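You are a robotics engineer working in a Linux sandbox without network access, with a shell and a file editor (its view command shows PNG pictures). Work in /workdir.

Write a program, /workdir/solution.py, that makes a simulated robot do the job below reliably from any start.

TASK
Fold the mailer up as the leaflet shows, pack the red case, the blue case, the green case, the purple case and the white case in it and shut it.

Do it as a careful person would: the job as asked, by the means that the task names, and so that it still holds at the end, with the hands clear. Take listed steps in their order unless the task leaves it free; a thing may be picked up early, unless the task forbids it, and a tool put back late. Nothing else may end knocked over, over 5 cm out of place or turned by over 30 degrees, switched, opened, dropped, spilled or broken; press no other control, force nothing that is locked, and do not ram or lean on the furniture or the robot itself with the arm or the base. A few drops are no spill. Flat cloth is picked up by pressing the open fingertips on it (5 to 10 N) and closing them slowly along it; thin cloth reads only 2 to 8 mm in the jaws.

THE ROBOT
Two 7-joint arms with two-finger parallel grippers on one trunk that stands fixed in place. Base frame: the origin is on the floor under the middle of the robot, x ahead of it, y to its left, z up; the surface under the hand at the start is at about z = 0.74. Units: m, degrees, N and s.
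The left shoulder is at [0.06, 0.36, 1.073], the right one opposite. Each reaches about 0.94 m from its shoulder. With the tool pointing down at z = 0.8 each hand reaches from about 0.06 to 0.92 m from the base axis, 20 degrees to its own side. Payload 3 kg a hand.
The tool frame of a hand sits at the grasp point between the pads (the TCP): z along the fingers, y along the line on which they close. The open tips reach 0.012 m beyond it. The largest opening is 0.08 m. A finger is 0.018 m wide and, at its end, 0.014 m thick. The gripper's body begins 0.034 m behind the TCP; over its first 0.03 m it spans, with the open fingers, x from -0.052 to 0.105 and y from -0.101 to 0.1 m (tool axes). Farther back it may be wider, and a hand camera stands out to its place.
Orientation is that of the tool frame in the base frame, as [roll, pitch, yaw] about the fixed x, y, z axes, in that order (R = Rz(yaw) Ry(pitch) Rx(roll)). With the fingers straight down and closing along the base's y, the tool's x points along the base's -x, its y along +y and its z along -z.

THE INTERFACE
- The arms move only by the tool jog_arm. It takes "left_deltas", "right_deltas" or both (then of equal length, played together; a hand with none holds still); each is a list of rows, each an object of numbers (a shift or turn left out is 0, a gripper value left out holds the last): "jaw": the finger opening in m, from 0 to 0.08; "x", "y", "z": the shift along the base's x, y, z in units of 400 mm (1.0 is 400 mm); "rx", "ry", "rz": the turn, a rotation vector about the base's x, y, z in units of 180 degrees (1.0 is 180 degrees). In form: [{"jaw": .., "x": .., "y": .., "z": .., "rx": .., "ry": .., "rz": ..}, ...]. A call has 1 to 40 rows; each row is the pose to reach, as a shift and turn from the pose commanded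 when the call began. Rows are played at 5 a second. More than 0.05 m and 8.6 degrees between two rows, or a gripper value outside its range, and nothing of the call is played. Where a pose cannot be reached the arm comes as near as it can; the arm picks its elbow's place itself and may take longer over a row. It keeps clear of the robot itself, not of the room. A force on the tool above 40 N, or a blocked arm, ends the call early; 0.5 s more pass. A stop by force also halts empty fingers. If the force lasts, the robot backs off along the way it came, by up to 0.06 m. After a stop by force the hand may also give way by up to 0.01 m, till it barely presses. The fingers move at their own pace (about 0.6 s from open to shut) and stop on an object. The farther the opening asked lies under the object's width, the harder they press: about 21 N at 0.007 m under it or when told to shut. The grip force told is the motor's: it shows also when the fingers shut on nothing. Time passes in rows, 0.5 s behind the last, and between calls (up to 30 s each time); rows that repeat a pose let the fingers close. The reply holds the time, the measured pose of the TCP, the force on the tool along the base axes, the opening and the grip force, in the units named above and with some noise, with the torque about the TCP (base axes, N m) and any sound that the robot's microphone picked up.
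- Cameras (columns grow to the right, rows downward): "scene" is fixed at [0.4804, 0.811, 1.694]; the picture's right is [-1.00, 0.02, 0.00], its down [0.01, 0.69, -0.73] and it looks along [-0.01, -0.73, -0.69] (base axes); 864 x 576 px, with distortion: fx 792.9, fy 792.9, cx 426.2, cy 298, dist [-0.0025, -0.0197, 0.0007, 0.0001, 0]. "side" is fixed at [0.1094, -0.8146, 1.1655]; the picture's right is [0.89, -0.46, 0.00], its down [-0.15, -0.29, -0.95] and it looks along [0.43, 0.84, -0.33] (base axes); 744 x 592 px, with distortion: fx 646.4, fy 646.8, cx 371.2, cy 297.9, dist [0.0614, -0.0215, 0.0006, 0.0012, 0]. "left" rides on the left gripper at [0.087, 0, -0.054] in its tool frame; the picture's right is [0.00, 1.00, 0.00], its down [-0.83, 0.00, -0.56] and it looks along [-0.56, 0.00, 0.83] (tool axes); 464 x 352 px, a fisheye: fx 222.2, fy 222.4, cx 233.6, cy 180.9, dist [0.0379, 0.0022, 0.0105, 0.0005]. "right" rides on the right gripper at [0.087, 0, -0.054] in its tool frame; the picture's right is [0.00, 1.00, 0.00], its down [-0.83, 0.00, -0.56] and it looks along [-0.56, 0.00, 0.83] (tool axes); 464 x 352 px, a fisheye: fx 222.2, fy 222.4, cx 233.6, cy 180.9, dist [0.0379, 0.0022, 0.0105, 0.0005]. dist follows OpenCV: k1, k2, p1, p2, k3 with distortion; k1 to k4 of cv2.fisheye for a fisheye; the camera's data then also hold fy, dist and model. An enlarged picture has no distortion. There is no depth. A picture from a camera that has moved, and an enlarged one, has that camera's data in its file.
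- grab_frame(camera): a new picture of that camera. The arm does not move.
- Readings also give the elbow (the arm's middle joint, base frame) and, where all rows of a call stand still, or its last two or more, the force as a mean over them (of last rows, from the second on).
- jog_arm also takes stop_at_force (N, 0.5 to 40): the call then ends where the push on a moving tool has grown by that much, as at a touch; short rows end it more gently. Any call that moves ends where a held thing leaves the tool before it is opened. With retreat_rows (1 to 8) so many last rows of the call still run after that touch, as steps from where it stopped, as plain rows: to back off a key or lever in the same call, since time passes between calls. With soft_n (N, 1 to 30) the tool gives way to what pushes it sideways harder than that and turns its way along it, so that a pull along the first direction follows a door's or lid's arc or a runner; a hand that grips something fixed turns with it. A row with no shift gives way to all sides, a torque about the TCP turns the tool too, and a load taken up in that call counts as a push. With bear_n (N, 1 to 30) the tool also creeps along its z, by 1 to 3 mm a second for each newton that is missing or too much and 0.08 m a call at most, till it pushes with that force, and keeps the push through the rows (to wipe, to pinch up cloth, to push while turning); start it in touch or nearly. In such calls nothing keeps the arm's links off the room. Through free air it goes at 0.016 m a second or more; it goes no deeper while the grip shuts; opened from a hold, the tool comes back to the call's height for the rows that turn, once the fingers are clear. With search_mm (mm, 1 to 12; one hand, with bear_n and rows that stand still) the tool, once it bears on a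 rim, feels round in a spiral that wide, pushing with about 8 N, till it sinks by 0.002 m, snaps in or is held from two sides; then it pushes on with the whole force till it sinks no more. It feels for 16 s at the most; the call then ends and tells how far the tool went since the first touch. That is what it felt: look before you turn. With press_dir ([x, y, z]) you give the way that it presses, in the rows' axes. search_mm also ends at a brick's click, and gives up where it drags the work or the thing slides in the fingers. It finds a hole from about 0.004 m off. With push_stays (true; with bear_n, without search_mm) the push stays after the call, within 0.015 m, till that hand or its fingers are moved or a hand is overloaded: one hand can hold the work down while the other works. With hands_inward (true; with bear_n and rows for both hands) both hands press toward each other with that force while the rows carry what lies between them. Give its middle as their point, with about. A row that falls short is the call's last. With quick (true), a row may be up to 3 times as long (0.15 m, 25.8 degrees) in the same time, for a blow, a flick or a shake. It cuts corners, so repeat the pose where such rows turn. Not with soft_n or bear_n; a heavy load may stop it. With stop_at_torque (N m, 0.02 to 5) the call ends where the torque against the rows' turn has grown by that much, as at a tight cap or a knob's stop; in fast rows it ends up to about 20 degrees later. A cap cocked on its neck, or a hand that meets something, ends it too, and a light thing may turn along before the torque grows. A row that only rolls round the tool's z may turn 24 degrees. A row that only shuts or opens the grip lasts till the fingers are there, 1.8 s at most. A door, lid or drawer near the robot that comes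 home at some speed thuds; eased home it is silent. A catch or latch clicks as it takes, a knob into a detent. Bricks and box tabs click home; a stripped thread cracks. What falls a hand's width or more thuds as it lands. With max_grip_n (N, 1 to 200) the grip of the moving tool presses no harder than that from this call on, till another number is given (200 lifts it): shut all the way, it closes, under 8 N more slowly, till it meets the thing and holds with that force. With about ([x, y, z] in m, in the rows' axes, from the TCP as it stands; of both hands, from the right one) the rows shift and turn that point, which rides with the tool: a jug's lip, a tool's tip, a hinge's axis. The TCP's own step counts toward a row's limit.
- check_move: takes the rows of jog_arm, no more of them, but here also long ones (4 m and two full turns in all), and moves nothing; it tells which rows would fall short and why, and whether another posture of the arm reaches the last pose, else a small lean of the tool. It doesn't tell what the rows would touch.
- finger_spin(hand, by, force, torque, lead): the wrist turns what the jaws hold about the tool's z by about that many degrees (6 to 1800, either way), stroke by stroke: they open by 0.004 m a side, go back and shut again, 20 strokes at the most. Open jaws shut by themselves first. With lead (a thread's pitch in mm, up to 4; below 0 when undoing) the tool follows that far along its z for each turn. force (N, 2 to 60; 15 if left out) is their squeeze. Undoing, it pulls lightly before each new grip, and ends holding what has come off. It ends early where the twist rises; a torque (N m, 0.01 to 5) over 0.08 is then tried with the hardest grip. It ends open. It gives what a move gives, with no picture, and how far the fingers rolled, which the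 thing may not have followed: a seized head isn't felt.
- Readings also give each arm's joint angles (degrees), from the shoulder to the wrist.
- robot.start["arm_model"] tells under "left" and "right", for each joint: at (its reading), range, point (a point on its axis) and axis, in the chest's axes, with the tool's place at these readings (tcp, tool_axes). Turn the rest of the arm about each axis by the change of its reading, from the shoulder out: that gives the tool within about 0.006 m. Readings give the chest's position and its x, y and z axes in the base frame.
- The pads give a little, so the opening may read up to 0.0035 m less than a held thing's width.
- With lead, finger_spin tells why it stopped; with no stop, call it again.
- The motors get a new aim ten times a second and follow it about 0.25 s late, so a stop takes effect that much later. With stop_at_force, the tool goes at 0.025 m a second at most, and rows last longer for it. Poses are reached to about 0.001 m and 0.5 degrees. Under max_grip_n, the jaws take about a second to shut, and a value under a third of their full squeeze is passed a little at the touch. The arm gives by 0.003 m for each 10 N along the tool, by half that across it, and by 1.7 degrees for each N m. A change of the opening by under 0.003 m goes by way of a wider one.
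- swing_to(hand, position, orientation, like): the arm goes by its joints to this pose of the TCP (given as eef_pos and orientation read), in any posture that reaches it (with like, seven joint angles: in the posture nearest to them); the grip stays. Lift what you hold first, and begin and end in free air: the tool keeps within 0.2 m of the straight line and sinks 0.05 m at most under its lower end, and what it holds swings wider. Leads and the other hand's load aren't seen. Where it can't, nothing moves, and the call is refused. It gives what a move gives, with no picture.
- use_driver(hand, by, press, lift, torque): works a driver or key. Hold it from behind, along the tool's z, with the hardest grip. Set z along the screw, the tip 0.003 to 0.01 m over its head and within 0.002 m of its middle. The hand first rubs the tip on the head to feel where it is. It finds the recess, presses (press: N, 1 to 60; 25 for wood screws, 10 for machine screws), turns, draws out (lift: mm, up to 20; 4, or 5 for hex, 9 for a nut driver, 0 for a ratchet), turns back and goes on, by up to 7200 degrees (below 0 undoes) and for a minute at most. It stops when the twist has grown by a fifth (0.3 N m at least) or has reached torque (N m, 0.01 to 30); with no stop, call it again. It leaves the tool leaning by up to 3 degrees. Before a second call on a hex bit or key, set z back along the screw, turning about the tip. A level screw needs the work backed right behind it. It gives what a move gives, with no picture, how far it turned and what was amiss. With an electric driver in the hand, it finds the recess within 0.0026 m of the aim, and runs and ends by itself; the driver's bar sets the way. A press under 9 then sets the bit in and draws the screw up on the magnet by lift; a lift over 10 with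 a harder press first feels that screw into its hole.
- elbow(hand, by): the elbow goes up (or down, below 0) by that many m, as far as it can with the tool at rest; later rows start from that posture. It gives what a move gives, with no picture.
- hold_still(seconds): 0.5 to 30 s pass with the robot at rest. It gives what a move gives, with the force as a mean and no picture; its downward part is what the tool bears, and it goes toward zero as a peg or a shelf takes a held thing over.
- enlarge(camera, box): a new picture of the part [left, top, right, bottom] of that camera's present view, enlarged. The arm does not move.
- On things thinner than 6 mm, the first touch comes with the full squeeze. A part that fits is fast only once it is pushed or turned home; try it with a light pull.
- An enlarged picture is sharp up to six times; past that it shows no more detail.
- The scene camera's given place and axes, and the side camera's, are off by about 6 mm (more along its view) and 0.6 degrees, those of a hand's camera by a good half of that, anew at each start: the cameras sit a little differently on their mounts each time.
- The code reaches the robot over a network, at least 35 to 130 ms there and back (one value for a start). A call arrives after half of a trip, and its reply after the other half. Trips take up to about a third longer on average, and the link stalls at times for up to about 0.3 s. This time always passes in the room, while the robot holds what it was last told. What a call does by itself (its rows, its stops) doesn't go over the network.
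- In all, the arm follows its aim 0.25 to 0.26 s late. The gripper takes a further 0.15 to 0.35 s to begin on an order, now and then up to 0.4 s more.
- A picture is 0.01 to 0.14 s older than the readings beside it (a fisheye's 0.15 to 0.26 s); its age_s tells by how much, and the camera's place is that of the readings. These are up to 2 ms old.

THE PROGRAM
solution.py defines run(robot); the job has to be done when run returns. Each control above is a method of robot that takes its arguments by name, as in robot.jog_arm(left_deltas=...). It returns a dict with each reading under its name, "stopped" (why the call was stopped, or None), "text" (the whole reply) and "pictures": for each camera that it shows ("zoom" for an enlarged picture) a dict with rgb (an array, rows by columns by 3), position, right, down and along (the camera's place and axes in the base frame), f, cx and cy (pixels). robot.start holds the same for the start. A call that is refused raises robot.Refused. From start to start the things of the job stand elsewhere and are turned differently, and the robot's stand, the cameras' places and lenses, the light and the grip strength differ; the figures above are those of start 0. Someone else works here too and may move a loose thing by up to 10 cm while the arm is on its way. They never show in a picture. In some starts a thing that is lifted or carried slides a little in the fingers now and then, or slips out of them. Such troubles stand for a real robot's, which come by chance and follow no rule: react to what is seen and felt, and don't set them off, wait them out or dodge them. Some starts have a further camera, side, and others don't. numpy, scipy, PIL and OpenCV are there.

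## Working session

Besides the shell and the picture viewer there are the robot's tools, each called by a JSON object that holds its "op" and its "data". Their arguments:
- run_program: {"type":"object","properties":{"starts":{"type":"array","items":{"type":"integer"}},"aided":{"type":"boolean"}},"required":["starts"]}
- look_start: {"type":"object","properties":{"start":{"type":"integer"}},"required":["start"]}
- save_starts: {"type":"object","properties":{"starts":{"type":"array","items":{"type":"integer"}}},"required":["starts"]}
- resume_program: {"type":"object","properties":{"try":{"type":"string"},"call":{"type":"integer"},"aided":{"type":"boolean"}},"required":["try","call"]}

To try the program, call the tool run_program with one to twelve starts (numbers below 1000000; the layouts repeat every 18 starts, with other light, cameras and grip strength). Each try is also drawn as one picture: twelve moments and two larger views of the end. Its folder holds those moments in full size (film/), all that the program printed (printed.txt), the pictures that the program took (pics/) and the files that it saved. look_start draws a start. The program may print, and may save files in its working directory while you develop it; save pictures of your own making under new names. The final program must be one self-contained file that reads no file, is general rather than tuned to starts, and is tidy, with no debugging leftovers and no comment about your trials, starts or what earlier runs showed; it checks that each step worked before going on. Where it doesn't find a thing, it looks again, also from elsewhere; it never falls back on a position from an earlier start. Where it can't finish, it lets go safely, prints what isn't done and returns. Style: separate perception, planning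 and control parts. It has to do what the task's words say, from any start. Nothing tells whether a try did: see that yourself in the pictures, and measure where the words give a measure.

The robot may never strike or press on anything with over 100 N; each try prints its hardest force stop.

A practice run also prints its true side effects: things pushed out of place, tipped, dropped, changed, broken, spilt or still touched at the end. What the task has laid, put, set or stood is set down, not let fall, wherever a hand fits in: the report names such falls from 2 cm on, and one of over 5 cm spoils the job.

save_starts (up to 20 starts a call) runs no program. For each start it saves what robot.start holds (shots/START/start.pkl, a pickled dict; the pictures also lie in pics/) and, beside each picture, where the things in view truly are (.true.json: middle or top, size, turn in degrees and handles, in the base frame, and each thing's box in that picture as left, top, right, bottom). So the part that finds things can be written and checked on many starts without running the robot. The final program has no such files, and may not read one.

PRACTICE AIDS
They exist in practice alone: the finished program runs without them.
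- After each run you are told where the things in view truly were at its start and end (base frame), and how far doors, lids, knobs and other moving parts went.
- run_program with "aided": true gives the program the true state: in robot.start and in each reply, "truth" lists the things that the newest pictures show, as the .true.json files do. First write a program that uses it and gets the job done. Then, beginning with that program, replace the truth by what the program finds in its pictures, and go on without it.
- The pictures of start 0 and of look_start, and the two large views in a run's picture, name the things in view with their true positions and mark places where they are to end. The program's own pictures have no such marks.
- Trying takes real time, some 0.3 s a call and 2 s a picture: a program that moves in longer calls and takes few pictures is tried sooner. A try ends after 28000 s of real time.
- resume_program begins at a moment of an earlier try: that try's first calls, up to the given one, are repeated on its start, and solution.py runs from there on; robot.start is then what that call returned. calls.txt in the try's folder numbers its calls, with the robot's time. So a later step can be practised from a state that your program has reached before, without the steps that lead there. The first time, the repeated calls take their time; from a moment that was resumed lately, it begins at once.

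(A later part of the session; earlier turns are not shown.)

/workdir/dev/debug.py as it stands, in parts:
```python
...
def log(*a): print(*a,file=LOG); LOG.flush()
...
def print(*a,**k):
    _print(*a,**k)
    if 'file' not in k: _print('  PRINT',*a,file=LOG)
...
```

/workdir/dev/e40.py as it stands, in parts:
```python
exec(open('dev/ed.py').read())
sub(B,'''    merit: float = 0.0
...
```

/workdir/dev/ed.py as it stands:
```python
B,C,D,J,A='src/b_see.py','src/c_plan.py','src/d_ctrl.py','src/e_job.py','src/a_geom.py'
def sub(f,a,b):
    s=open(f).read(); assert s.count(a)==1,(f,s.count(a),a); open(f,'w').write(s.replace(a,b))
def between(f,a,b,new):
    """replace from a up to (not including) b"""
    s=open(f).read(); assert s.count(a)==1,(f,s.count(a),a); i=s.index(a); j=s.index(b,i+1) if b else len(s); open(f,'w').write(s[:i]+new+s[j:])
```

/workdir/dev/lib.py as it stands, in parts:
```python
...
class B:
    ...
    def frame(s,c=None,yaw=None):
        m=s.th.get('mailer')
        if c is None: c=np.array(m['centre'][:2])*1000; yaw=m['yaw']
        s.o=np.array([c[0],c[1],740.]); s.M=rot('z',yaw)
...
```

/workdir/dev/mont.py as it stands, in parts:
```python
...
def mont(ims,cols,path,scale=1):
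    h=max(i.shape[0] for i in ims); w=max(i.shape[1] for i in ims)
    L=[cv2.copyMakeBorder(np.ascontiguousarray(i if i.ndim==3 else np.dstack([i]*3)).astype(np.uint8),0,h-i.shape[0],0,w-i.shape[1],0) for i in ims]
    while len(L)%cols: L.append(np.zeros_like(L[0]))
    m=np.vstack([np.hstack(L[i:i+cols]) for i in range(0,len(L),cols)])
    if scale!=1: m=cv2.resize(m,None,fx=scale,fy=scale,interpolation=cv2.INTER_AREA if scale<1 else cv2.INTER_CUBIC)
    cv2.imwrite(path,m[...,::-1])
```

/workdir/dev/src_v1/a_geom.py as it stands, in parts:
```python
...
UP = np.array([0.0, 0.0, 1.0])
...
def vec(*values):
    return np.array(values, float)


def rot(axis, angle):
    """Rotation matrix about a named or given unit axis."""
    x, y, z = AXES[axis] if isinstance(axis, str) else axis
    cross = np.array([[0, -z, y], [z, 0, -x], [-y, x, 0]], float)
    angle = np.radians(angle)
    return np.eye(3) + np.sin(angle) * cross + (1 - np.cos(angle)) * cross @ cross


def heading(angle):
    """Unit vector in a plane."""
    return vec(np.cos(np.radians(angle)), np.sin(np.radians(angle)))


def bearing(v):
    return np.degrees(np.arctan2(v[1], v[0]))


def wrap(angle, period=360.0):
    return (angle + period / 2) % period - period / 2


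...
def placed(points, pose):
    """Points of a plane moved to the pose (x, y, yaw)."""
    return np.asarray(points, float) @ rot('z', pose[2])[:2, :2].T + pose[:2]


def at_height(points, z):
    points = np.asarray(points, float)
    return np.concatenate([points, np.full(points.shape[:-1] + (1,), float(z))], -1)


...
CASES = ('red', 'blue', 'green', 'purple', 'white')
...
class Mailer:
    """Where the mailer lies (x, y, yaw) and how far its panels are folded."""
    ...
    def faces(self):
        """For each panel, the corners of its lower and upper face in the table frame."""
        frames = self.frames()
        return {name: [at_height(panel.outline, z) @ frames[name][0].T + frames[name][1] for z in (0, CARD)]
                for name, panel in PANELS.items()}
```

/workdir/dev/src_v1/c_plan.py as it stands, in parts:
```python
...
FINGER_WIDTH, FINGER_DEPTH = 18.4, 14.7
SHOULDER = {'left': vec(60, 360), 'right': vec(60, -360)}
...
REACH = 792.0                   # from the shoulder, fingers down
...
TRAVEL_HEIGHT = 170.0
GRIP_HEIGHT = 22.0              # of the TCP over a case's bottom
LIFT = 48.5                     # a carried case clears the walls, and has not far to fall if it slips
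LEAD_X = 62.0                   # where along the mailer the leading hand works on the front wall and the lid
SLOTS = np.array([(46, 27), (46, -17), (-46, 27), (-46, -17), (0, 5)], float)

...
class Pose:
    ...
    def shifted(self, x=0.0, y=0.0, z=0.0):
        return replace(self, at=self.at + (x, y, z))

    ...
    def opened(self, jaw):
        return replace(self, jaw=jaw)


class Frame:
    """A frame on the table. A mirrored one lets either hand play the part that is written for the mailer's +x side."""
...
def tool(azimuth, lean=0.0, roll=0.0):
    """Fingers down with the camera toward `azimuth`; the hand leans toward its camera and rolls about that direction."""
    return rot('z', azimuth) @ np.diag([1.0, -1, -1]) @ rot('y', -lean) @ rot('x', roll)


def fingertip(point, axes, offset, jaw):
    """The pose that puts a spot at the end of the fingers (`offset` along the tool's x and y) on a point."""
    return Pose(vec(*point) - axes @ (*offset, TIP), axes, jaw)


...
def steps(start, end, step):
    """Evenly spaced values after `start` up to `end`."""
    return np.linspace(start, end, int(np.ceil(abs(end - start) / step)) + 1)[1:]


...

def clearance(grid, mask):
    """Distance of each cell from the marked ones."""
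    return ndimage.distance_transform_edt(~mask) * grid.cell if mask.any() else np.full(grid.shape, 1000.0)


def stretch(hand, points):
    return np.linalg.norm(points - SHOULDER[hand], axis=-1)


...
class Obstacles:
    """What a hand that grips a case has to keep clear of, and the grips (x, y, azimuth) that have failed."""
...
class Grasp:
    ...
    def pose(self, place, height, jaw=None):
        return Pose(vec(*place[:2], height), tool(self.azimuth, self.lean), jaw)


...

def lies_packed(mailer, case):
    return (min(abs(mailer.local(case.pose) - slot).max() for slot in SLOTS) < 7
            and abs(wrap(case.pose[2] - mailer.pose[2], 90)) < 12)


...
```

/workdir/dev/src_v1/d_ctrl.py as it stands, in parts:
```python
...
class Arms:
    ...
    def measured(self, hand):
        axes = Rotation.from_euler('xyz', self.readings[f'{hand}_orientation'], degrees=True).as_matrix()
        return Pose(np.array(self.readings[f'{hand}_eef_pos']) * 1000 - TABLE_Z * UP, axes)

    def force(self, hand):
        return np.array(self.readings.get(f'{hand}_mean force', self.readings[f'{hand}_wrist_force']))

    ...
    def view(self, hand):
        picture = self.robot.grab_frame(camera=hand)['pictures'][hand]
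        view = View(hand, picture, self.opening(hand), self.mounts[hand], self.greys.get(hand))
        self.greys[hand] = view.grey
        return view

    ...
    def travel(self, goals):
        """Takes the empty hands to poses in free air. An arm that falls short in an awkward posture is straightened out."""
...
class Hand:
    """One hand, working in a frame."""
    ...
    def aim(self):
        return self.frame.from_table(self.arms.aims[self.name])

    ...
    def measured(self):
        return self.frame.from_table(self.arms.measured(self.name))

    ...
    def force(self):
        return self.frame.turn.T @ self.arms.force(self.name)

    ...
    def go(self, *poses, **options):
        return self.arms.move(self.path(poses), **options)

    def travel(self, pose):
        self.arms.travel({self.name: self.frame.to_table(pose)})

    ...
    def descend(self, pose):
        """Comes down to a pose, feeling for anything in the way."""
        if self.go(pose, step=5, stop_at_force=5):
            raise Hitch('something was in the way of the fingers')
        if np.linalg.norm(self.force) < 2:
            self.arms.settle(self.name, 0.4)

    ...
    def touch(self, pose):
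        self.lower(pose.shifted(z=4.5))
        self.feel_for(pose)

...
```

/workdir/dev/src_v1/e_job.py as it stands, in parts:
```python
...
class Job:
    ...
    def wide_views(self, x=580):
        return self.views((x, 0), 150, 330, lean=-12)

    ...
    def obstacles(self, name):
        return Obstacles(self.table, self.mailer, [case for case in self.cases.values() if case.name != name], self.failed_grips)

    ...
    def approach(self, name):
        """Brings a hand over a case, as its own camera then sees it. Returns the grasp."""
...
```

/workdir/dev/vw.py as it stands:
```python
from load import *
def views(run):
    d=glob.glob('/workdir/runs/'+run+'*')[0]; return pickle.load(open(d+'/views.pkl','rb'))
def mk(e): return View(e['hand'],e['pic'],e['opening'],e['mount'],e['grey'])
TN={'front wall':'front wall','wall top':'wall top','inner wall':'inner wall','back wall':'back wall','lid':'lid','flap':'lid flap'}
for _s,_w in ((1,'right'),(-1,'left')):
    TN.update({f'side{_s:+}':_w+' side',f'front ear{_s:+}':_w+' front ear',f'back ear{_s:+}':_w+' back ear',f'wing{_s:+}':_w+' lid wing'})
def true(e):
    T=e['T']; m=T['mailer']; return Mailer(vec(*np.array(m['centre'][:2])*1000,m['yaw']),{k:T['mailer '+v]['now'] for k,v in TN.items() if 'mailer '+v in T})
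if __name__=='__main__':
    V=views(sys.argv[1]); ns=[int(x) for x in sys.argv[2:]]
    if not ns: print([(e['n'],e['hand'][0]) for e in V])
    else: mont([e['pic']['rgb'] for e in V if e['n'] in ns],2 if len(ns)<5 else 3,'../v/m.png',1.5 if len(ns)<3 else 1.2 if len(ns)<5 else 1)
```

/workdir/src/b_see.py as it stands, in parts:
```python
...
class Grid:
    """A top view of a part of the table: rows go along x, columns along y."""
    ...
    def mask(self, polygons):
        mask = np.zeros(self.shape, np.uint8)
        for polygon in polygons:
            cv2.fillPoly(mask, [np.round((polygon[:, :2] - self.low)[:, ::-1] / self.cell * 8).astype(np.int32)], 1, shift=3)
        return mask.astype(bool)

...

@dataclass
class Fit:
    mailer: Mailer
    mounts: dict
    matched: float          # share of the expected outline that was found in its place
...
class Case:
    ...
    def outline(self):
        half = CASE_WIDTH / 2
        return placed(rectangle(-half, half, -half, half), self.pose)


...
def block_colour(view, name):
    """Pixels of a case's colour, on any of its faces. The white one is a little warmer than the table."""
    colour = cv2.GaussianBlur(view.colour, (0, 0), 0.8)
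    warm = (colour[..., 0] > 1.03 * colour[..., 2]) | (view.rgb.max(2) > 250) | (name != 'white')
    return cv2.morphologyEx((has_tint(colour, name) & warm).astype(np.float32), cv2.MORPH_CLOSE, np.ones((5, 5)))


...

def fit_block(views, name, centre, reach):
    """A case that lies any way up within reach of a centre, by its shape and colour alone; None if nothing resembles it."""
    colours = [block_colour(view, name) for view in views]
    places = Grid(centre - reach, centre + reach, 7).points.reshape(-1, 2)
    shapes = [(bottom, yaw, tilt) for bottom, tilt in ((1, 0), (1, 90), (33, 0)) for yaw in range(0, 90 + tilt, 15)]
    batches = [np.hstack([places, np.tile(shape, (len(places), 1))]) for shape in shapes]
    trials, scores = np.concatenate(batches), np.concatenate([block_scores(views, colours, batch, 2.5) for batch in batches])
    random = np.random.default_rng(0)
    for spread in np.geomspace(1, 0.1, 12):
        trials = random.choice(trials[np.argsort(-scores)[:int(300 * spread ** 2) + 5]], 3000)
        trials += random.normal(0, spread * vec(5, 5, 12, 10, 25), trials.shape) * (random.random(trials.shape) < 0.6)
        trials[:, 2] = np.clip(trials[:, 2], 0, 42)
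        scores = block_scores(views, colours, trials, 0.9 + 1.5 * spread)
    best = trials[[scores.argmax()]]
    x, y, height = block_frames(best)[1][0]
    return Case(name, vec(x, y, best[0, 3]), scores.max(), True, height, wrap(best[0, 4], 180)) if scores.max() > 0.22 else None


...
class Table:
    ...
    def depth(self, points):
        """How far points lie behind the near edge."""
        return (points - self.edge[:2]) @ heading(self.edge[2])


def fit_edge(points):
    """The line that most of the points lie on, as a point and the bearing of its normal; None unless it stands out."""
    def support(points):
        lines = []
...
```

```bash
cd /workdir && cat > dev/e41.py <<'EOF'
exec(open('dev/ed.py').read())
sub(B,'''def fit_block(views, name, centre, reach):
    """A case that lies any way up within reach of a centre, by its shape and colour alone; None if nothing resembles it."""
    colours = [block_colour(view, name) for view in views]
    places = Grid(centre - reach, centre + reach, 7).points.reshape(-1, 2)
''','''def fit_block(views, name, places):
    """A case that lies any way up near one of the places, by its shape and colour alone; None if nothing resembles it."""
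    colours = [block_colour(view, name) for view in views]
''')
sub(B,'''        return (points - self.edge[:2]) @ heading(self.edge[2])
''','''        return (points - self.edge[:2]) @ heading(self.edge[2])

    def places(self, step):
        """Every so many of the free cells."""
        return self.grid.points[::step, ::step][self.free[::step, ::step]]
''')
sub(C,'''GRIP_HEIGHT = 22.0              # of the TCP over a case's bottom
''','''GRIP_HEIGHT = 22.0              # of the TCP over a case's bottom
TUMBLED_HEIGHT = 26.5           # about the same for a case that is set down on a side or an edge
ROLL_LEANS = 20.0, -45.0        # of the hand as it picks up and sets down a case that is to roll over
''')
sub(C,'''

def clearance(grid, mask):''','''ROLL_PRINT = np.array([(x, y) for x in range(-90, 121, 15) for y in range(-105, 106, 15) if x < 50 or abs(y) < 65])


def clearance(grid, mask):''')
sub(C,'''

@dataclass
class Grasp:''','''
    def hemming(self, places, azimuth):
        """For each place, how much is in the way of a hand that leans to and fro there."""
        near, far = (places[:, None] + placed(ROLL_PRINT - (back, 0), (0, 0, azimuth)) for back in (0, 70))
        value = self.grid.value
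        return ((value(self.low, near) < 8) + (value(self.tall, far) < 8) + value(self.unknown, near) + 0.1 * value(self.unknown, far)).sum(1)


@dataclass
class Grasp:''')
sub(C,'''def lies_packed(''','''def choose_rolling(table, case, hand, obstacles):
    """The roomiest place to roll a case over, the hand's azimuth there, and how much is in the way even so."""
    places = table.places(4)
    places = places[(table.depth(places) > 55) & (stretch(hand, places) < REACH - 70)]
    options = []
    for azimuth in table.edge[2] + np.sign(SHOULDER[hand][1]) * vec(90, 120):
        hemming = obstacles.hemming(places, azimuth)
        best = np.argmin(hemming + 0.002 * np.linalg.norm(places - case.pose[:2], axis=1))
        options.append((places[best], azimuth, hemming[best]))
    return min(options, key=lambda option: option[2])


def lies_packed(''')
EOF
python3 dev/e41.py; cd dev; cat > room.py <<'EOF'
from vw import *
seen=set(); ims=[]
for d in sorted(glob.glob('/workdir/runs/08[0-4]*/states.pkl')):
    k=int(d.split('start')[1].split('/')[0])%18; S=pickle.load(open(d,'rb')).get(7)
    if not S or k in seen: continue
    seen.add(k); g=Grid((200,-600),(1100,600),3.0); T=Table(g,np.unpackbits(S['table'][0])[:g.shape[0]*g.shape[1]].reshape(g.shape).astype(bool),S['table'][1])
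    m=Mailer(**S['mailer']); cs=[Case(**c) for c in S['cases'].values()]; o=f'{k:2d}'
    im=np.repeat((T.free*150).astype(np.uint8)[...,None],3,2); im[g.mask([f[0] for f in m.faces().values()])]=(160,110,50); im[g.mask([c.outline() for c in cs])]=(0,0,255)
    for others in (cs,[]):
        ob=Obstacles(T,m,others,[])
        for hand in SHOULDER:
            p,a,h=choose_rolling(T,Case('x',m.pose),hand,ob); o+=f' | {hand} {p} {a:.0f} h{h:.1f}'
            if not others:
                for q in placed(ROLL_PRINT,(*p,a)): cv2.circle(im,tuple(((q-g.low)/3)[::-1].astype(int).tolist()),0,(255,0,0) if hand=='left' else (0,255,0),-1)
    print(o); ims.append(im[:260,20:380][::-1,::-1])
mont(ims,4,'../v/m.png',1)
EOF
python3 room.py
```

```text
12 | left [476. -48.] 90 h14.5 | right [464. -96.] -90 h18.4 | left [764. 240.] 120 h13.9 | right [464. -96.] -90 h18.4
16 | left [512. -36.] 90 h15.7 | right [512. -36.] -90 h18.2 | left [512. -36.] 90 h15.7 | right [512. -36.] -90 h18.2
17 | left [ 488. -168.] 90 h27.9 | right [464. 144.] -90 h30.6 | left [ 464. -168.] 90 h16.2 | right [ 464. -192.] -90 h19.8
 1 | left [ 416. -168.] 90 h16.0 | right [ 416. -168.] -90 h23.5 | left [ 416. -168.] 90 h16.0 | right [416. 156.] -90 h20.4
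 2 | left [740. 180.] 120 h22.0 | right [404. -84.] -90 h20.0 | left [728. 192.] 120 h10.7 | right [ 404. -144.] -90 h17.3
 3 | left [ 416. -228.] 90 h18.4 | right [416. 108.] -90 h23.5 | left [ 416. -228.] 90 h18.4 | right [416. 108.] -90 h23.5
 7 | left [560. -72.] 90 h29.5 | right [560. -24.] -90 h32.0 | left [560. -72.] 90 h19.5 | right [560. -84.] -90 h27.9
13 | left [560.  36.] 90 h39.5 | right [ 560. -300.] -90 h19.7 | left [560.  36.] 90 h27.5 | right [572.  36.] -90 h18.4
 4 | left [704. 108.] 120 h24.8 | right [416. 192.] -90 h16.8 | left [704. 180.] 120 h15.6 | right [704. -96.] -120 h15.9
 5 | left [716. 108.] 120 h28.1 | right [704. -60.] -120 h27.5 | left [704. 180.] 120 h17.0 | right [716. -96.] -120 h17.2
 0 | left [ 428. -216.] 90 h15.3 | right [ 416. -204.] -90 h25.3 | left [ 428. -216.] 90 h15.3 | right [428. 108.] -90 h17.1
 6 | left [512. 132.] 90 h22.6 | right [512. 144.] -90 h17.5 | left [ 512. -168.] 90 h16.3 | right [512. 144.] -90 h17.5
 8 | left [ 464. -120.] 90 h23.5 | right [ 464. -108.] -90 h26.6 | left [752. 168.] 120 h14.2 | right [464. 204.] -90 h18.3
 9 | left [ 464. -168.] 90 h29.0 | right [464. 156.] -90 h31.5 | left [ 464. -168.] 90 h20.0 | right [464. 156.] -90 h18.5
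10 | left [ 464. -168.] 90 h27.5 | right [476. 144.] -90 h32.2 | left [ 464. -168.] 90 h15.5 | right [464. 156.] -90 h18.7
11 | left [416. -72.] 90 h23.7 | right [416. 144.] -90 h29.4 | left [ 416. -120.] 90 h16.1 | right [440. 204.] -90 h17.1
14 | left [ 416. -252.] 120 h26.8 | right [ 416. -240.] -90 h26.6 | left [716.  60.] 120 h20.7 | right [416.  36.] -90 h23.1
15 | left [416. -96.] 90 h16.3 | right [ 416. -144.] -90 h21.2 | left [416. -96.] 90 h16.3 | right [ 416. -144.] -90 h21.2
```

View /workdir/v/m.png

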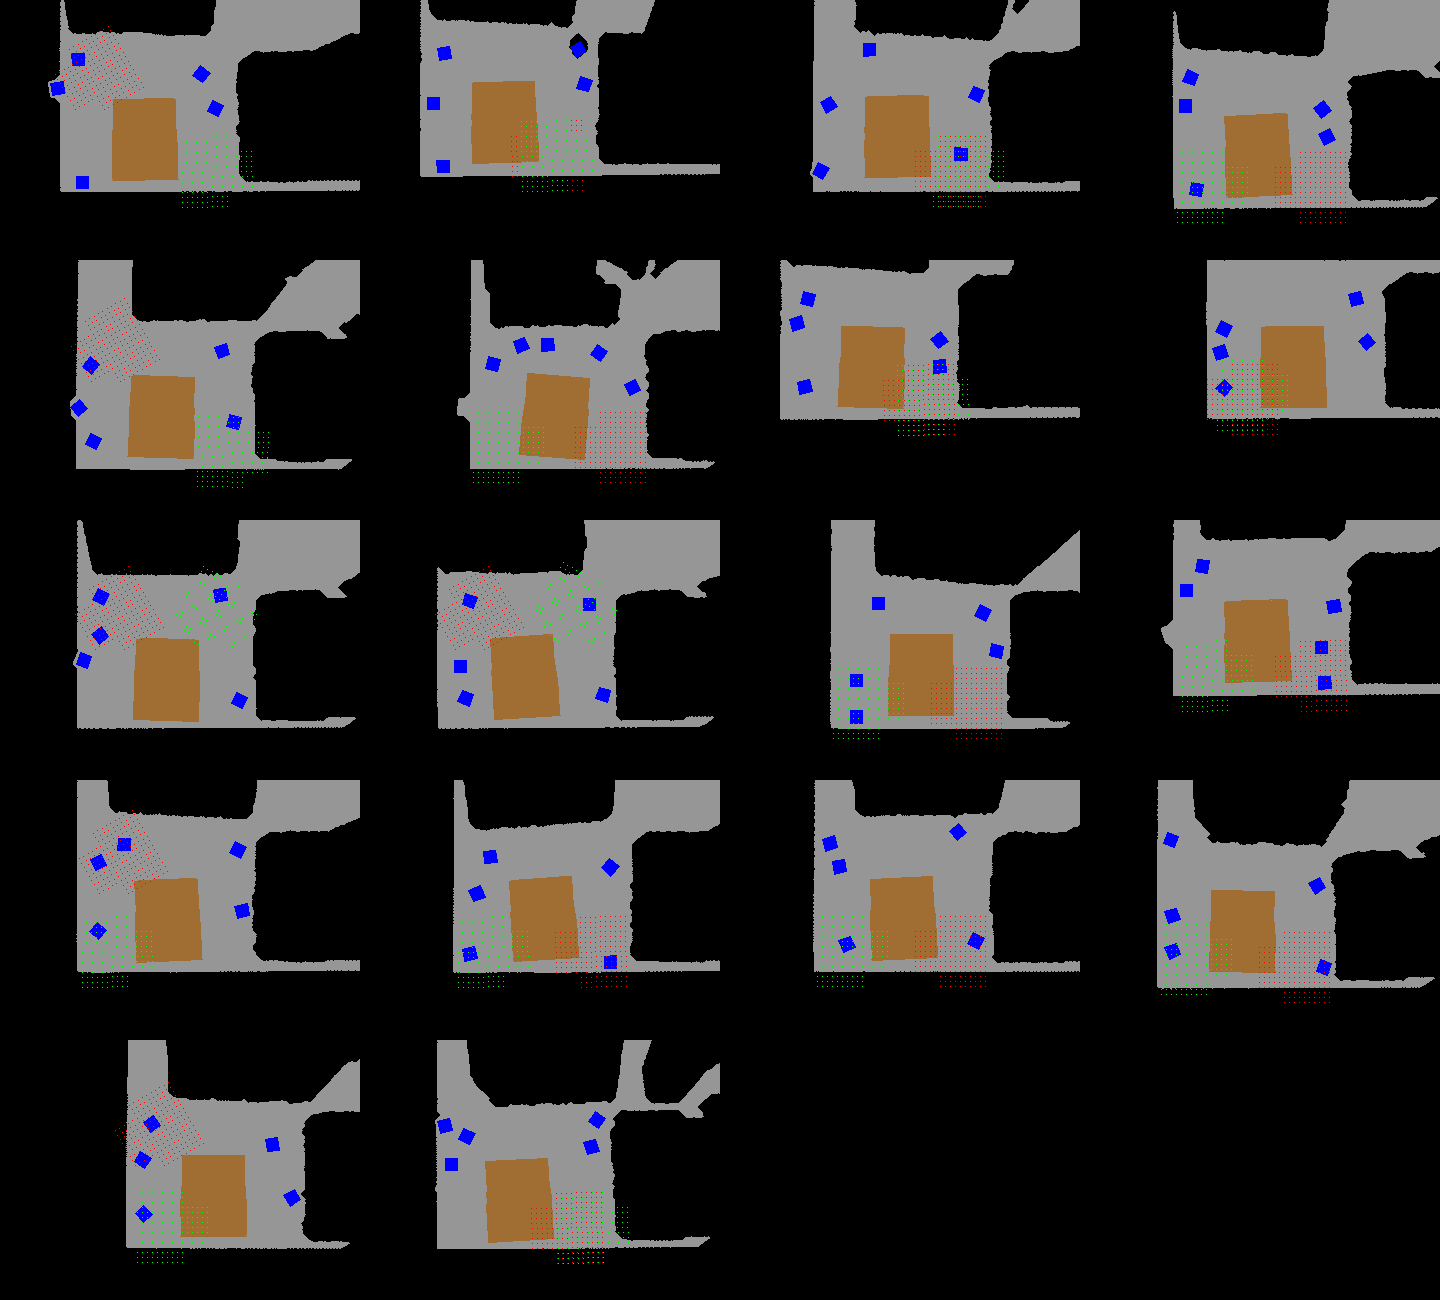

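```bash
cd /workdir && cat > dev/x_roll.py <<'EOF'

def _exp(self):
    variants=[(6,1.0),(3,1.0),(9,1.0),(6,2.5),(6,0.0)]
    for name,(dd,pre) in zip(CASES,variants):
        t=SPY.T[name+' case']; c=np.array(t['centre'])*1000-740*UP
        hand_name=min(SHOULDER,key=lambda hd:stretch(hd,c[:2]))
        want=0 if c[0]<620 else 180
        d=t['yaw']+90*round(wrap(want-t['yaw'])/90)
        if name=='green': d=129
        for k in range(3):
            t=SPY.T[name+' case']; c=np.array(t['centre'])*1000-740*UP
            L,H=(26,37) if c[2]>17 else (37,26)
            flip=1 if want==0 else -1
            hand=Hand(self.arms,hand_name,Frame((*c[:2],d)))
            def P(x,z): return fingertip((x,0,z),tool(180 if flip>0 else 0),(flip*FINGER_WIDTH/2,0),0)
            try:
                hand.touch(P(L/2-dd,H)); off=hand.measured.at-P(L/2-dd,H).at; F=hand.force
                def A(a):
                    x,z=rot('z',-a)[:2,:2]@(-dd,H-pre); return P(L/2+x,z+off[2]+0.3*F[2])
                top=bearing((H,L))+20
                for part in np.array_split(np.r_[0,steps(0,top,4)],3): hand.go(*map(A,part),step=3)
                hand.go(A(top).shifted(x=15),A(top).shifted(x=15,z=40),step=6)
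                hand.go(hand.aim.at_height(80).opened(80)); self.arms.view(hand_name)
            except Hitch as e: log('X',e)
            t=SPY.T[name+' case']; c2=np.array(t['centre'])*1000-740*UP
            log('  ROLL',name,dd,pre,'from',(L,H),'tilt',t['tilt'],'moved',hand.frame.turn.T@(c2-c),'yaw',t['yaw'],d,off)
Job.stages=lambda self:[('survey',self.survey),('exp',lambda:_exp(self))]
EOF
./mk dev 1 dev/x_roll.py
```

```text
(no output)
```

{"op": "run_program", "data": {"starts": [4], "aided": true}}

```text
start 4: the program ran to its end; ended at 251 s after 138 calls; force stops 0; side effects: none; picture: runs/089_start4/film.png
truly, at the start (base frame, m): mailer middle [0.547, 0.011, 0.741], turned -76.0 degrees; red case middle [0.559, 0.287, 0.753], turned -109.0 degrees; mailer inside top [0.549, 0.012, 0.743], turned -76.0 degrees; blue case middle [0.748, 0.236, 0.753], turned 63.0 degrees; green case middle [0.633, 0.238, 0.753], turned -141.0 degrees; purple case middle [0.435, -0.18, 0.753], turned -25.0 degrees; white case middle [0.752, -0.123, 0.753], turned 8.0 degrees; mailer right back ear middle [0.647, -0.083, 0.741], turned to 0.0 degrees (shut 90.0, open 0.0); mailer right side middle [0.575, -0.101, 0.741], turned to 0.0 degrees (shut 90.0, open 0.0); mailer right lid wing middle [0.716, -0.056, 0.741], turned to 0.0 degrees (shut 90.0, open 0.0); wooden cloth tray middle [0.564, -0.32, 0.76], turned -90.0 degrees; mailer right front ear middle [0.501, -0.118, 0.741], turned to 0.0 degrees (shut 90.0, open 0.0); mailer back wall middle [0.621, 0.029, 0.741], turned to -0.0 degrees (shut 90.0, open 0.0); mailer lid middle [0.689, 0.045, 0.741], turned to -0.0 degrees (shut 90.0, open 0.0); casting flask middle [0.734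, 0.48, 0.816], turned 90.0 degrees; mailer lid flap middle [0.752, 0.061, 0.741], turned to 0.0 degrees (shut 90.0, open 0.0)
truly, at the end (base frame, m): mailer middle [0.547, 0.011, 0.741], turned -76.0 degrees; red case middle [0.566, 0.288, 0.753], turned -109.0 degrees; mailer inside top [0.549, 0.012, 0.743], turned -76.0 degrees; blue case middle [0.689, 0.252, 0.753], turned 59.0 degrees; green case middle [0.624, 0.252, 0.758], turned -141.0 degrees; purple case middle [0.43, -0.177, 0.753], turned -25.0 degrees; white case middle [0.746, -0.124, 0.753], turned 8.0 degrees; mailer right back ear middle [0.647, -0.083, 0.741], turned to 0.0 degrees (shut 90.0, open 0.0); mailer right lid wing middle [0.716, -0.056, 0.741], turned to 0.0 degrees (shut 90.0, open 0.0); mailer right side middle [0.575, -0.101, 0.741], turned to 0.0 degrees (shut 90.0, open 0.0); mailer left back ear middle [0.593, 0.14, 0.741], turned to 0.0 degrees (shut 90.0, open 0.0); mailer left lid wing middle [0.666, 0.148, 0.741], turned to 0.0 degrees (shut 90.0, open 0.0); mailer back wall middle [0.621, 0.029, 0.741], turned to -0.0 degrees (shut 90.0, open 0.0); mailer left side middle [0.52, 0.123, 0.741], turned to 0.0 degrees (shut 90.0, open 0.0); mailer lid middle [0.689, 0.045, 0.741], turned to -0.0 degrees (shut 90.0, open 0.0); mailer right front ear middle [0.501, -0.118, 0.741], turned to 0.0 degrees (shut 90.0, open 0.0)
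truly, parts that move: mailer right back ear turns from 90 (shut) to 0 (open) degrees: 0 at the start, 0 to 0 on the way, 0 at the end; mailer right side turns from 90 (shut) to 0 (open) degrees: 0 at the start, 0 to 0 on the way, 0 at the end; mailer right lid wing turns from 90 (shut) to 0 (open) degrees: 0 at the start, 0 to 0 on the way, 0 at the end; mailer right front ear turns from 90 (shut) to 0 (open) degrees: 0 at the start, 0 to 0 on the way, 0 at the end; mailer back wall turns from 90 (shut) to 0 (open) degrees: -0 at the start, -0 to -0 on the way, -0 at the end; mailer lid turns from 90 (shut) to 0 (open) degrees: -0 at the start, -0 to -0 on the way, -0 at the end; mailer lid flap turns from 90 (shut) to 0 (open) degrees: 0 at the start, 0 to 0 on the way, 0 at the end; mailer left back ear turns from 90 (shut) to 0 (open) degrees: 0 at the start, 0 to 0 on the way, 0 at the end
```

```bash
cd /workdir && grep -E "ROLL|^X|far|CRASH|Error" runs/089*/log.txt; ./lg 089 1 | head -28
```

```text
  ROLL red 6 1.0 from (37, 26) tilt 0 moved [1.6 1.6 0. ] yaw -111.0 -19.0 [0.5 0.4 0.6]
  ROLL red 6 1.0 from (37, 26) tilt 0 moved [10.8 -0.5  0. ] yaw -110.0 -19.0 [0.3 0.5 0.7]
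  ROLL red 6 1.0 from (37, 26) tilt 0 moved [1.9 0.7 0. ] yaw -110.0 -19.0 [ 0.6 -0.2  0.7]
X the fingers found nothing to stand on
  ROLL blue 3 1.0 from (37, 26) tilt 0 moved [55.8 11.6  0. ] yaw 59.0 153.0 [ 0.6 -0.2  0.7]
  ROLL blue 3 1.0 from (37, 26) tilt 0 moved [1.8 0.9 0. ] yaw 59.0 153.0 [ 0.2 -0.3  0.7]
  ROLL blue 3 1.0 from (37, 26) tilt 0 moved [2.2 0.  0. ] yaw 59.0 153.0 [0.1 0.4 0.6]
  ROLL green 9 1.0 from (37, 26) tilt 0 moved [ 0.8 -0.6  0. ] yaw -148.0 129 [0.4 0.6 0.5]
  ROLL green 9 1.0 from (37, 26) tilt 0 moved [2.8 0.3 0. ] yaw -148.0 129 [-0.   0.3  0.6]
  ROLL green 9 1.0 from (37, 26) tilt 90 moved [25.6 -0.2  5. ] yaw -141.0 129 [ 0.  -0.7  0.4]
  ROLL purple 6 2.5 from (37, 26) tilt 0 moved [-3.6  0.5  0. ] yaw -25.0 -25.0 [-0.9 -0.1  0.5]
  ROLL purple 6 2.5 from (37, 26) tilt 0 moved [-3.6  0.5  0. ] yaw -25.0 -25.0 [ 0.3 -0.6  0.3]
  ROLL purple 6 2.5 from (37, 26) tilt 0 moved [ 1.3 -0.5  0. ] yaw -25.0 -25.0 [-0.3 -0.2  0.4]
  ROLL white 6 0.0 from (37, 26) tilt 0 moved [4.1 0.4 0. ] yaw 8.0 188.0 [-0.8 -0.8  0.6]
  ROLL white 6 0.0 from (37, 26) tilt 0 moved [ 1.  -0.1  0. ] yaw 7.0 188.0 [-1.1  0.   0.5]
  ROLL white 6 0.0 from (37, 26) tilt 0 moved [ 1.  -0.1  0. ] yaw 8.0 188.0 [-0.4  0.   0.5]
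== 089_start4
#### 1 exp (call 9, 9 s)
11 21s descend<lower |l 22,-0.5,43.3 F1,-0,0 j0.0/29 | 
12 23s feel_for<touch |l 22,0.4,38.8 F0,0,0 j0.0/28 |  touch
13 25s _exp |l 32,0.5,38.6 F0,-0,-1 j0.0/30 | 
14 27s _exp |l 43,1.2,32.7 F0,0,0 j0.0/29 | 
15 29s _exp |l 50,1.6,25.3 F0,1,0 j0.0/29 | 
16 31s _exp |l 65,1.1,65.6 F0,0,0 j0.0/28 | 
17 33s _exp |l 65,1.0,79.6 F-0,1,-0 j79.9/0 | 
  ROLL red 6 1.0 from (37, 26) tilt 0 moved [1.6 1.6 0. ] yaw -111.0 -19.0 [0.5 0.4 0.6]
20 37s descend<lower |l 22,0.3,42.4 F-0,1,0 j0.3/29 | 
21 39s feel_for<touch |l 22,0.5,38.9 F0,-1,0 j0.3/29 |  touch
22 41s _exp |l 31,0.1,38.9 F-1,1,3 j0.3/29 | 
23 43s _exp |l 43,1.1,33.4 F-1,0,1 j0.3/28 | 
24 45s _exp |l 51,-0.0,25.3 F-1,-0,0 j0.3/28 | 
25 47s _exp |l 65,-0.4,64.9 F0,-0,1 j0.3/29 | 
26 49s _exp |l 65,0.6,79.0 F-1,0,-0 j80.1/0 | 
  ROLL red 6 1.0 from (37, 26) tilt 0 moved [10.8 -0.5  0. ] yaw -110.0 -19.0 [0.3 0.5 0.7]
29 52s descend<lower |l 21,0.0,42.4 F-0,1,0 j0.1/28 | 
30 54s feel_for<touch |l 22,-0.2,38.9 F-0,-0,1 j0.1/29 |  touch
31 56s _exp |l 33,0.3,38.6 F-0,-0,-1 j0.1/29 | 
32 58s _exp |l 43,0.1,34.1 F1,-0,-1 j0.1/28 | 
33 60s _exp |l 51,-0.2,26.3 F-0,1,-1 j0.1/29 | 
34 63s _exp |l 65,0.4,65.7 F-0,0,-0 j0.1/29 | 
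35 64s _exp |l 65,0.7,79.8 F-1,0,0 j79.9/0 | 
  ROLL red 6 1.0 from (37, 26) tilt 0 moved [1.9 0.7 0. ] yaw -110.0 -19.0 [ 0.6 -0.2  0.7]
38 68s descend<lower |l 24,0.4,43.5 F-0,0,-1 j0.0/28 | 
39 72s feel_for<touch |l 24,-0.9,33.1 F-1,-0,1 j0.0/29 | 
```

```bash
cd /workdir && cat > dev/x_roll.py <<'EOF'

def _exp(self):
    variants=[(9,1.5,0.7),(9,1.5,0.45),(12,1.5,0.7),(12,1.5,0.5),(7,1.5,0.6)]
    for name,(dd,pre,k_) in zip(CASES,variants):
        self.approach(name)
        t=SPY.T[name+' case']; c=np.array(t['centre'])*1000-740*UP
        hand_name=min(SHOULDER,key=lambda hd:stretch(hd,c[:2]))
        want=0 if c[0]<620 else 180
        d=t['yaw']+90*round(wrap(want-t['yaw'])/90)
        if name=='green': d=129
        for k in range(3):
            t=SPY.T[name+' case']; c=np.array(t['centre'])*1000-740*UP
            L,H=(26,37) if c[2]>17 else (37,26)
            flip=1 if want==0 else -1
            hand=Hand(self.arms,hand_name,Frame((*c[:2],d))); tr=''
            def P(x,z): return fingertip((x,0,z),tool(180 if flip>0 else 0),(flip*FINGER_WIDTH/2,0),0)
            try:
                hand.touch(P(L/2-dd,H)); off=hand.measured.at-P(L/2-dd,H).at; F=hand.force
                def A(a):
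                    x,z=rot('z',-a)[:2,:2]@(-dd,H-pre); x0=H*np.sin(np.radians(30))-dd*np.cos(np.radians(30))
                    return P(L/2+min(x,x0+(x-x0)*k_),z+off[2]+0.3*F[2])
                top=bearing((H,L))+20
                for part in np.array_split(np.r_[0,steps(0,top,4)],5):
                    hand.go(*map(A,part),step=3); self.arms.view(hand_name); t=SPY.T[name+' case']; tr+=f" {part[-1]:.0f}:{t['tilt']}/{(hand.frame.turn.T@(np.array(t['centre'])*1000-740*UP-c))[0]:.0f}/F{hand.force[2]:.0f}"
                hand.go(A(top).shifted(x=20),A(top).shifted(x=20,z=40),step=6)
                hand.go(hand.aim.at_height(80).opened(80)); self.arms.view(hand_name)
            except Hitch as e: log('X',e)
            t=SPY.T[name+' case']; c2=np.array(t['centre'])*1000-740*UP
            log('  ROLL',name,dd,k_,'from',(L,H),'tilt',t['tilt'],'moved',hand.frame.turn.T@(c2-c),tr)
Job.stages=lambda self:[('survey',self.survey),('exp',lambda:_exp(self))]
EOF
./mk dev 1 dev/x_roll.py
```

```text
(no output)
```

{"op": "run_program", "data": {"starts": [4], "aided": true}}

```text
start 4: the program ran to its end; ended at 306 s after 259 calls; force stops 0; side effects: none; picture: runs/090_start4/film.png
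truly, at the start (base frame, m): mailer middle [0.547, 0.011, 0.741], turned -76.0 degrees; red case middle [0.559, 0.287, 0.753], turned -109.0 degrees; mailer inside top [0.549, 0.012, 0.743], turned -76.0 degrees; blue case middle [0.748, 0.236, 0.753], turned 63.0 degrees; green case middle [0.633, 0.238, 0.753], turned -141.0 degrees; purple case middle [0.435, -0.18, 0.753], turned -25.0 degrees; white case middle [0.752, -0.123, 0.753], turned 8.0 degrees; mailer right back ear middle [0.647, -0.083, 0.741], turned to 0.0 degrees (shut 90.0, open 0.0); mailer right side middle [0.575, -0.101, 0.741], turned to 0.0 degrees (shut 90.0, open 0.0); mailer right lid wing middle [0.716, -0.056, 0.741], turned to 0.0 degrees (shut 90.0, open 0.0); wooden cloth tray middle [0.564, -0.32, 0.76], turned -90.0 degrees; mailer right front ear middle [0.501, -0.118, 0.741], turned to 0.0 degrees (shut 90.0, open 0.0); mailer back wall middle [0.621, 0.029, 0.741], turned to -0.0 degrees (shut 90.0, open 0.0); mailer lid middle [0.689, 0.045, 0.741], turned to -0.0 degrees (shut 90.0, open 0.0); casting flask middle [0.734, 0.48, 0.816], turned 90.0 degrees; mailer lid flap middle [0.752, 0.061, 0.741], turned to 0.0 degrees (shut 90.0, open 0.0)
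truly, at the end (base frame, m): mailer middle [0.547, 0.011, 0.741], turned -76.0 degrees; red case middle [0.557, 0.289, 0.753], turned -105.0 degrees; mailer inside top [0.549, 0.012, 0.743], turned -76.0 degrees; blue case middle [0.674, 0.272, 0.753], turned 67.0 degrees; green case middle [0.629, 0.244, 0.753], turned -144.0 degrees; purple case middle [0.439, -0.183, 0.753], turned -25.0 degrees; white case middle [0.731, -0.127, 0.753], turned -172.0 degrees; mailer right back ear middle [0.647, -0.083, 0.741], turned to 0.0 degrees (shut 90.0, open 0.0); mailer right lid wing middle [0.716, -0.056, 0.741], turned to 0.0 degrees (shut 90.0, open 0.0); mailer right side middle [0.575, -0.101, 0.741], turned to 0.0 degrees (shut 90.0, open 0.0); mailer left back ear middle [0.593, 0.14, 0.741], turned to 0.0 degrees (shut 90.0, open 0.0); mailer left lid wing middle [0.666, 0.148, 0.741], turned to 0.0 degrees (shut 90.0, open 0.0); mailer back wall middle [0.621, 0.029, 0.741], turned to -0.0 degrees (shut 90.0, open 0.0); mailer right front ear middle [0.501, -0.118, 0.741], turned to 0.0 degrees (shut 90.0, open 0.0); mailer lid middle [0.689, 0.045, 0.741], turned to -0.0 degrees (shut 90.0, open 0.0); mailer left side middle [0.52, 0.123, 0.741], turned to 0.0 degrees (shut 90.0, open 0.0)
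truly, parts that move: mailer right back ear turns from 90 (shut) to 0 (open) degrees: 0 at the start, 0 to 0 on the way, 0 at the end; mailer right side turns from 90 (shut) to 0 (open) degrees: 0 at the start, 0 to 0 on the way, 0 at the end; mailer right lid wing turns from 90 (shut) to 0 (open) degrees: 0 at the start, 0 to 0 on the way, 0 at the end; mailer right front ear turns from 90 (shut) to 0 (open) degrees: 0 at the start, 0 to 0 on the way, 0 at the end; mailer back wall turns from 90 (shut) to 0 (open) degrees: -0 at the start, -0 to -0 on the way, -0 at the end; mailer lid turns from 90 (shut) to 0 (open) degrees: -0 at the start, -0 to -0 on the way, -0 at the end; mailer lid flap turns from 90 (shut) to 0 (open) degrees: 0 at the start, 0 to 0 on the way, 0 at the end; mailer left back ear turns from 90 (shut) to 0 (open) degrees: 0 at the start, 0 to 0 on the way, 0 at the end
```

```bash
cd /workdir && grep -E "ROLL|^X|far|CRASH|Error" runs/090*/log.txt
```

```text
  ROLL red 9 0.7 from (37, 26) tilt 0 moved [ 4.4 -0.6  0. ]  12:0/1/F0 28:1/4/F-0 43:0/4/F-1 59:0/4/F-0 75:0/4/F-0
  ROLL red 9 0.7 from (37, 26) tilt 0 moved [-2.5  1.2  0. ]  12:0/5/F1 28:0/6/F-1 43:11/9/F4 59:0/-3/F0 75:0/-3/F-0
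  ROLL red 9 0.7 from (37, 26) tilt 0 moved [ 5.4 -0.3  0. ]  12:0/4/F1 28:0/5/F-0 43:0/5/F0 59:0/5/F0 75:0/5/F-0
  ROLL blue 9 0.45 from (37, 26) tilt 0 moved [43.4  0.8  0. ]  12:0/6/F2 28:0/13/F3 43:0/17/F3 59:0/19/F8 75:0/19/F18
  ROLL blue 9 0.45 from (37, 26) tilt 90 moved [32.2 -1.5  5. ]  12:0/4/F1 28:0/11/F0 43:3/13/F4 59:6/14/F10 75:4/13/F18
  ROLL blue 9 0.45 from (26, 37) tilt 180 moved [ 6.7  2.3 -5. ]  8:97/2/F5 20:108/7/F5 31:134/10/F-1 43:180/7/F-1 55:180/7/F0
  ROLL green 12 0.7 from (37, 26) tilt 0 moved [ 5.8 -0.8  0. ]  12:0/4/F-0 28:0/6/F0 43:0/6/F-0 59:0/6/F1 75:0/6/F-0
  ROLL green 12 0.7 from (37, 26) tilt 0 moved [3.4 1.1 0. ]  12:0/3/F0 28:0/3/F-0 43:0/3/F0 59:0/3/F-1 75:0/3/F0
  ROLL green 12 0.7 from (37, 26) tilt 0 moved [ 5.  -0.2  0. ]  12:0/5/F1 28:0/5/F0 43:0/5/F-1 59:0/5/F-0 75:0/5/F0
  ROLL purple 12 0.5 from (37, 26) tilt 0 moved [ 2.2 -0.1  0. ]  12:0/2/F0 28:0/2/F1 43:0/2/F0 59:0/2/F0 75:0/2/F0
  ROLL purple 12 0.5 from (37, 26) tilt 0 moved [ 1.3 -0.5  0. ]  12:0/1/F-0 28:0/1/F0 43:0/1/F-0 59:0/1/F0 75:0/1/F1
  ROLL purple 12 0.5 from (37, 26) tilt 0 moved [ 1.3 -0.5  0. ]  12:0/1/F-1 28:0/1/F0 43:0/1/F0 59:0/1/F1 75:0/1/F0
  ROLL white 7 0.6 from (37, 26) tilt 90 moved [26.3  0.3  5. ]  12:0/5/F2 28:8/9/F5 43:18/12/F10 59:23/13/F15 75:27/15/F24
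  ROLL white 7 0.6 from (26, 37) tilt 90 moved [-10.    0.4   0. ]  8:95/2/F2 20:109/6/F2 31:98/-5/F-0 43:90/-10/F0 55:90/-10/F-0
  ROLL white 7 0.6 from (26, 37) tilt 180 moved [ 5.1  0.3 -5. ]  8:97/2/F4 20:108/6/F5 31:177/10/F0 43:180/5/F-1 55:180/5/F0
```

```bash
cd /workdir && cat > dev/x_roll.py <<'EOF'

def _exp(self):
    e=self.table.edge
    for hand_name in SHOULDER:
        for y in (260,150,50,-50,-150,-250):
            y=y*np.sign(SHOULDER[hand_name][1]); spot=placed((40,y),e); hand=Hand(self.arms,hand_name); az=e[2]+180; o=''
            J=lambda:str(np.round(self.arms.readings[hand_name+'_joint angles']).astype(int))
            try:
                hand.travel(Grasp(hand_name,az,50).pose(spot,110,52)); hand.descend(Grasp(hand_name,az,50).pose(spot,45)); o+=J()
                hand.go(Grasp(hand_name,az,50).pose(spot,80),*[Grasp(hand_name,az,-15).pose(spot,80)]*2,step=25); hand.descend(Grasp(hand_name,az,-15).pose(spot,45)); o+=J()
            except Hitch as x: o+=f' X {x} '+J()
            log('  ROLL',hand_name,spot,o); self.wide_views()
Job.stages=lambda self:[('survey',self.survey),('exp',lambda:_exp(self))]
EOF
./mk dev 1 dev/x_roll.py
```

```text
(no output)
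```

{"op": "run_program", "data": {"starts": [4], "aided": true}}

```text
start 4: the program ran to its end; ended at 242 s after 100 calls; force stops 0; side effects: none; picture: runs/091_start4/film.png
truly, at the start (base frame, m): mailer middle [0.547, 0.011, 0.741], turned -76.0 degrees; red case middle [0.559, 0.287, 0.753], turned -109.0 degrees; mailer inside top [0.549, 0.012, 0.743], turned -76.0 degrees; blue case middle [0.748, 0.236, 0.753], turned 63.0 degrees; green case middle [0.633, 0.238, 0.753], turned -141.0 degrees; purple case middle [0.435, -0.18, 0.753], turned -25.0 degrees; white case middle [0.752, -0.123, 0.753], turned 8.0 degrees; mailer right back ear middle [0.647, -0.083, 0.741], turned to 0.0 degrees (shut 90.0, open 0.0); mailer right side middle [0.575, -0.101, 0.741], turned to 0.0 degrees (shut 90.0, open 0.0); mailer right lid wing middle [0.716, -0.056, 0.741], turned to 0.0 degrees (shut 90.0, open 0.0); wooden cloth tray middle [0.564, -0.32, 0.76], turned -90.0 degrees; mailer right front ear middle [0.501, -0.118, 0.741], turned to 0.0 degrees (shut 90.0, open 0.0); mailer back wall middle [0.621, 0.029, 0.741], turned to -0.0 degrees (shut 90.0, open 0.0); mailer lid middle [0.689, 0.045, 0.741], turned to -0.0 degrees (shut 90.0, open 0.0); casting flask middle [0.734, 0.48, 0.816], turned 90.0 degrees; mailer lid flap middle [0.752, 0.061, 0.741], turned to 0.0 degrees (shut 90.0, open 0.0)
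truly, at the end (base frame, m): mailer middle [0.547, 0.011, 0.741], turned -76.0 degrees; red case middle [0.559, 0.287, 0.753], turned -109.0 degrees; mailer inside top [0.549, 0.012, 0.743], turned -76.0 degrees; blue case middle [0.748, 0.236, 0.753], turned 63.0 degrees; green case middle [0.633, 0.238, 0.753], turned -141.0 degrees; purple case middle [0.435, -0.18, 0.753], turned -25.0 degrees; white case middle [0.752, -0.123, 0.753], turned 8.0 degrees; mailer left back ear middle [0.593, 0.14, 0.741], turned to 0.0 degrees (shut 90.0, open 0.0); mailer right side middle [0.575, -0.101, 0.741], turned to 0.0 degrees (shut 90.0, open 0.0); mailer left side middle [0.52, 0.123, 0.741], turned to 0.0 degrees (shut 90.0, open 0.0); mailer left lid wing middle [0.666, 0.148, 0.741], turned to 0.0 degrees (shut 90.0, open 0.0); mailer right front ear middle [0.501, -0.118, 0.741], turned to 0.0 degrees (shut 90.0, open 0.0); mailer right back ear middle [0.647, -0.083, 0.741], turned to 0.0 degrees (shut 90.0, open 0.0); mailer back wall middle [0.621, 0.029, 0.741], turned to -0.0 degrees (shut 90.0, open 0.0); mailer left front ear middle [0.447, 0.105, 0.741], turned to 0.0 degrees (shut 90.0, open 0.0); mailer lid middle [0.689, 0.045, 0.741], turned to -0.0 degrees (shut 90.0, open 0.0)
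truly, parts that move: mailer right back ear turns from 90 (shut) to 0 (open) degrees: 0 at the start, 0 to 0 on the way, 0 at the end; mailer right side turns from 90 (shut) to 0 (open) degrees: 0 at the start, 0 to 0 on the way, 0 at the end; mailer right lid wing turns from 90 (shut) to 0 (open) degrees: 0 at the start, 0 to 0 on the way, 0 at the end; mailer right front ear turns from 90 (shut) to 0 (open) degrees: 0 at the start, 0 to 0 on the way, 0 at the end; mailer back wall turns from 90 (shut) to 0 (open) degrees: -0 at the start, -0 to -0 on the way, -0 at the end; mailer lid turns from 90 (shut) to 0 (open) degrees: -0 at the start, -0 to -0 on the way, -0 at the end; mailer lid flap turns from 90 (shut) to 0 (open) degrees: 0 at the start, 0 to 0 on the way, 0 at the end; mailer left back ear turns from 90 (shut) to 0 (open) degrees: 0 at the start, 0 to 0 on the way, 0 at the end
```

```bash
cd /workdir && grep -E "ROLL|^X|far|CRASH|Error|OOR" runs/091*/log.txt | cut -c1-220
```

```text
10 19s _cross<travel |l 396,256.1,168.7 F1,1,1 j52.0/0 |r 589,-152.9,201.0 F-1,0,0 j79.9/0 |  left hand OOR: row 14 (row 14: the arm would meet the robot's body; short by 0.007 m and 3.0 degrees)
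14 28s _exp |l 390,261.0,80.3 F-0,0,0 j52.0/0 |  left hand OOR: row 6 (row 6: the arm would meet the robot's body; short by 0.0 m and 3.0 degrees)
15 29s _exp |l 390,260.9,80.3 F-1,-0,-0 j52.0/0 |  left hand OOR: row 1 (row 1: the arm would meet the robot's body; short by 0.001 m and 5.0 degrees)
  ROLL left [390. 260.] [-33 -91 136 161 163  32 -37] X a pose was out of reach [-36 -98 116 169 128  71 -28]
20 40s _cross<travel |l 390,150.6,120.4 F-0,0,-0 j51.8/0 |  left hand OOR: row 11 (row 11: joint 4, 6 at its end (1 is at the shoulder); short by 0.01 m and 0.0 degrees)
21 41s descend<_exp |l 389,150.2,116.0 F0,-0,1 j51.8/0 |  left hand OOR: row 2 (row 2: joint 4, 6 at its end (1 is at the shoulder); short by 0.004 m and 0.0 degrees)
22 42s descend<_exp |l 389,150.6,112.2 F1,-0,0 j51.8/0 |  left hand OOR: row 2 (row 2: joint 4, 6 at its end (1 is at the shoulder); short by 0.006 m and 1.0 degrees)
  ROLL left [390. 150.]  X a pose was out of reach [-54 -55 113 172   1 -33  78]
  ROLL left [390.  50.] [-53 -66 120 155  -6 -22  97][-108  -26  151  136   37   39   12]
  ROLL left [390. -50.] [-53 -64 124 140  12  -6  81][-96 -36 145 121  45  48  17]
  ROLL left [ 390. -150.] [121  63 -57 123 -14   8 102][ 58  39  -4 105  20  46  40]
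  ROLL left [ 390. -250.]  X something was in the way of the fingers [ 99  54 -36 100 -46  29 119]
55 125s _cross<travel |r 398,-255.8,176.6 F0,-0,0 j51.8/0 |  right hand OOR: row 9 (row 9: the arm would meet the robot's body; short by 0.011 m and 3.0 degrees)
  ROLL right [ 390. -260.]  X something was in the way of the fingers [-34 -89 134 162 163  32 -41]
  ROLL right [ 390. -150.] [138  77 -54 147 155  14 -47][ 97  36 -60 143  59  49 -12]
  ROLL right [390. -50.] [-53 -66 120 155  -6 -22  98][-108  -26  151  135   37   40   12]
  ROLL right [390.  50.] [127  66 -53 139  33  -6  64][ 74  33 -25 121  37  45  22]
  ROLL right [390. 150.] [121  63 -57 123 -14   7 101][ 58  39  -4 105  21  46  39]
  ROLL right [390. 250.] [100  56 -37  99 -44  28 119][54 52  7 82  9 55 52]
```

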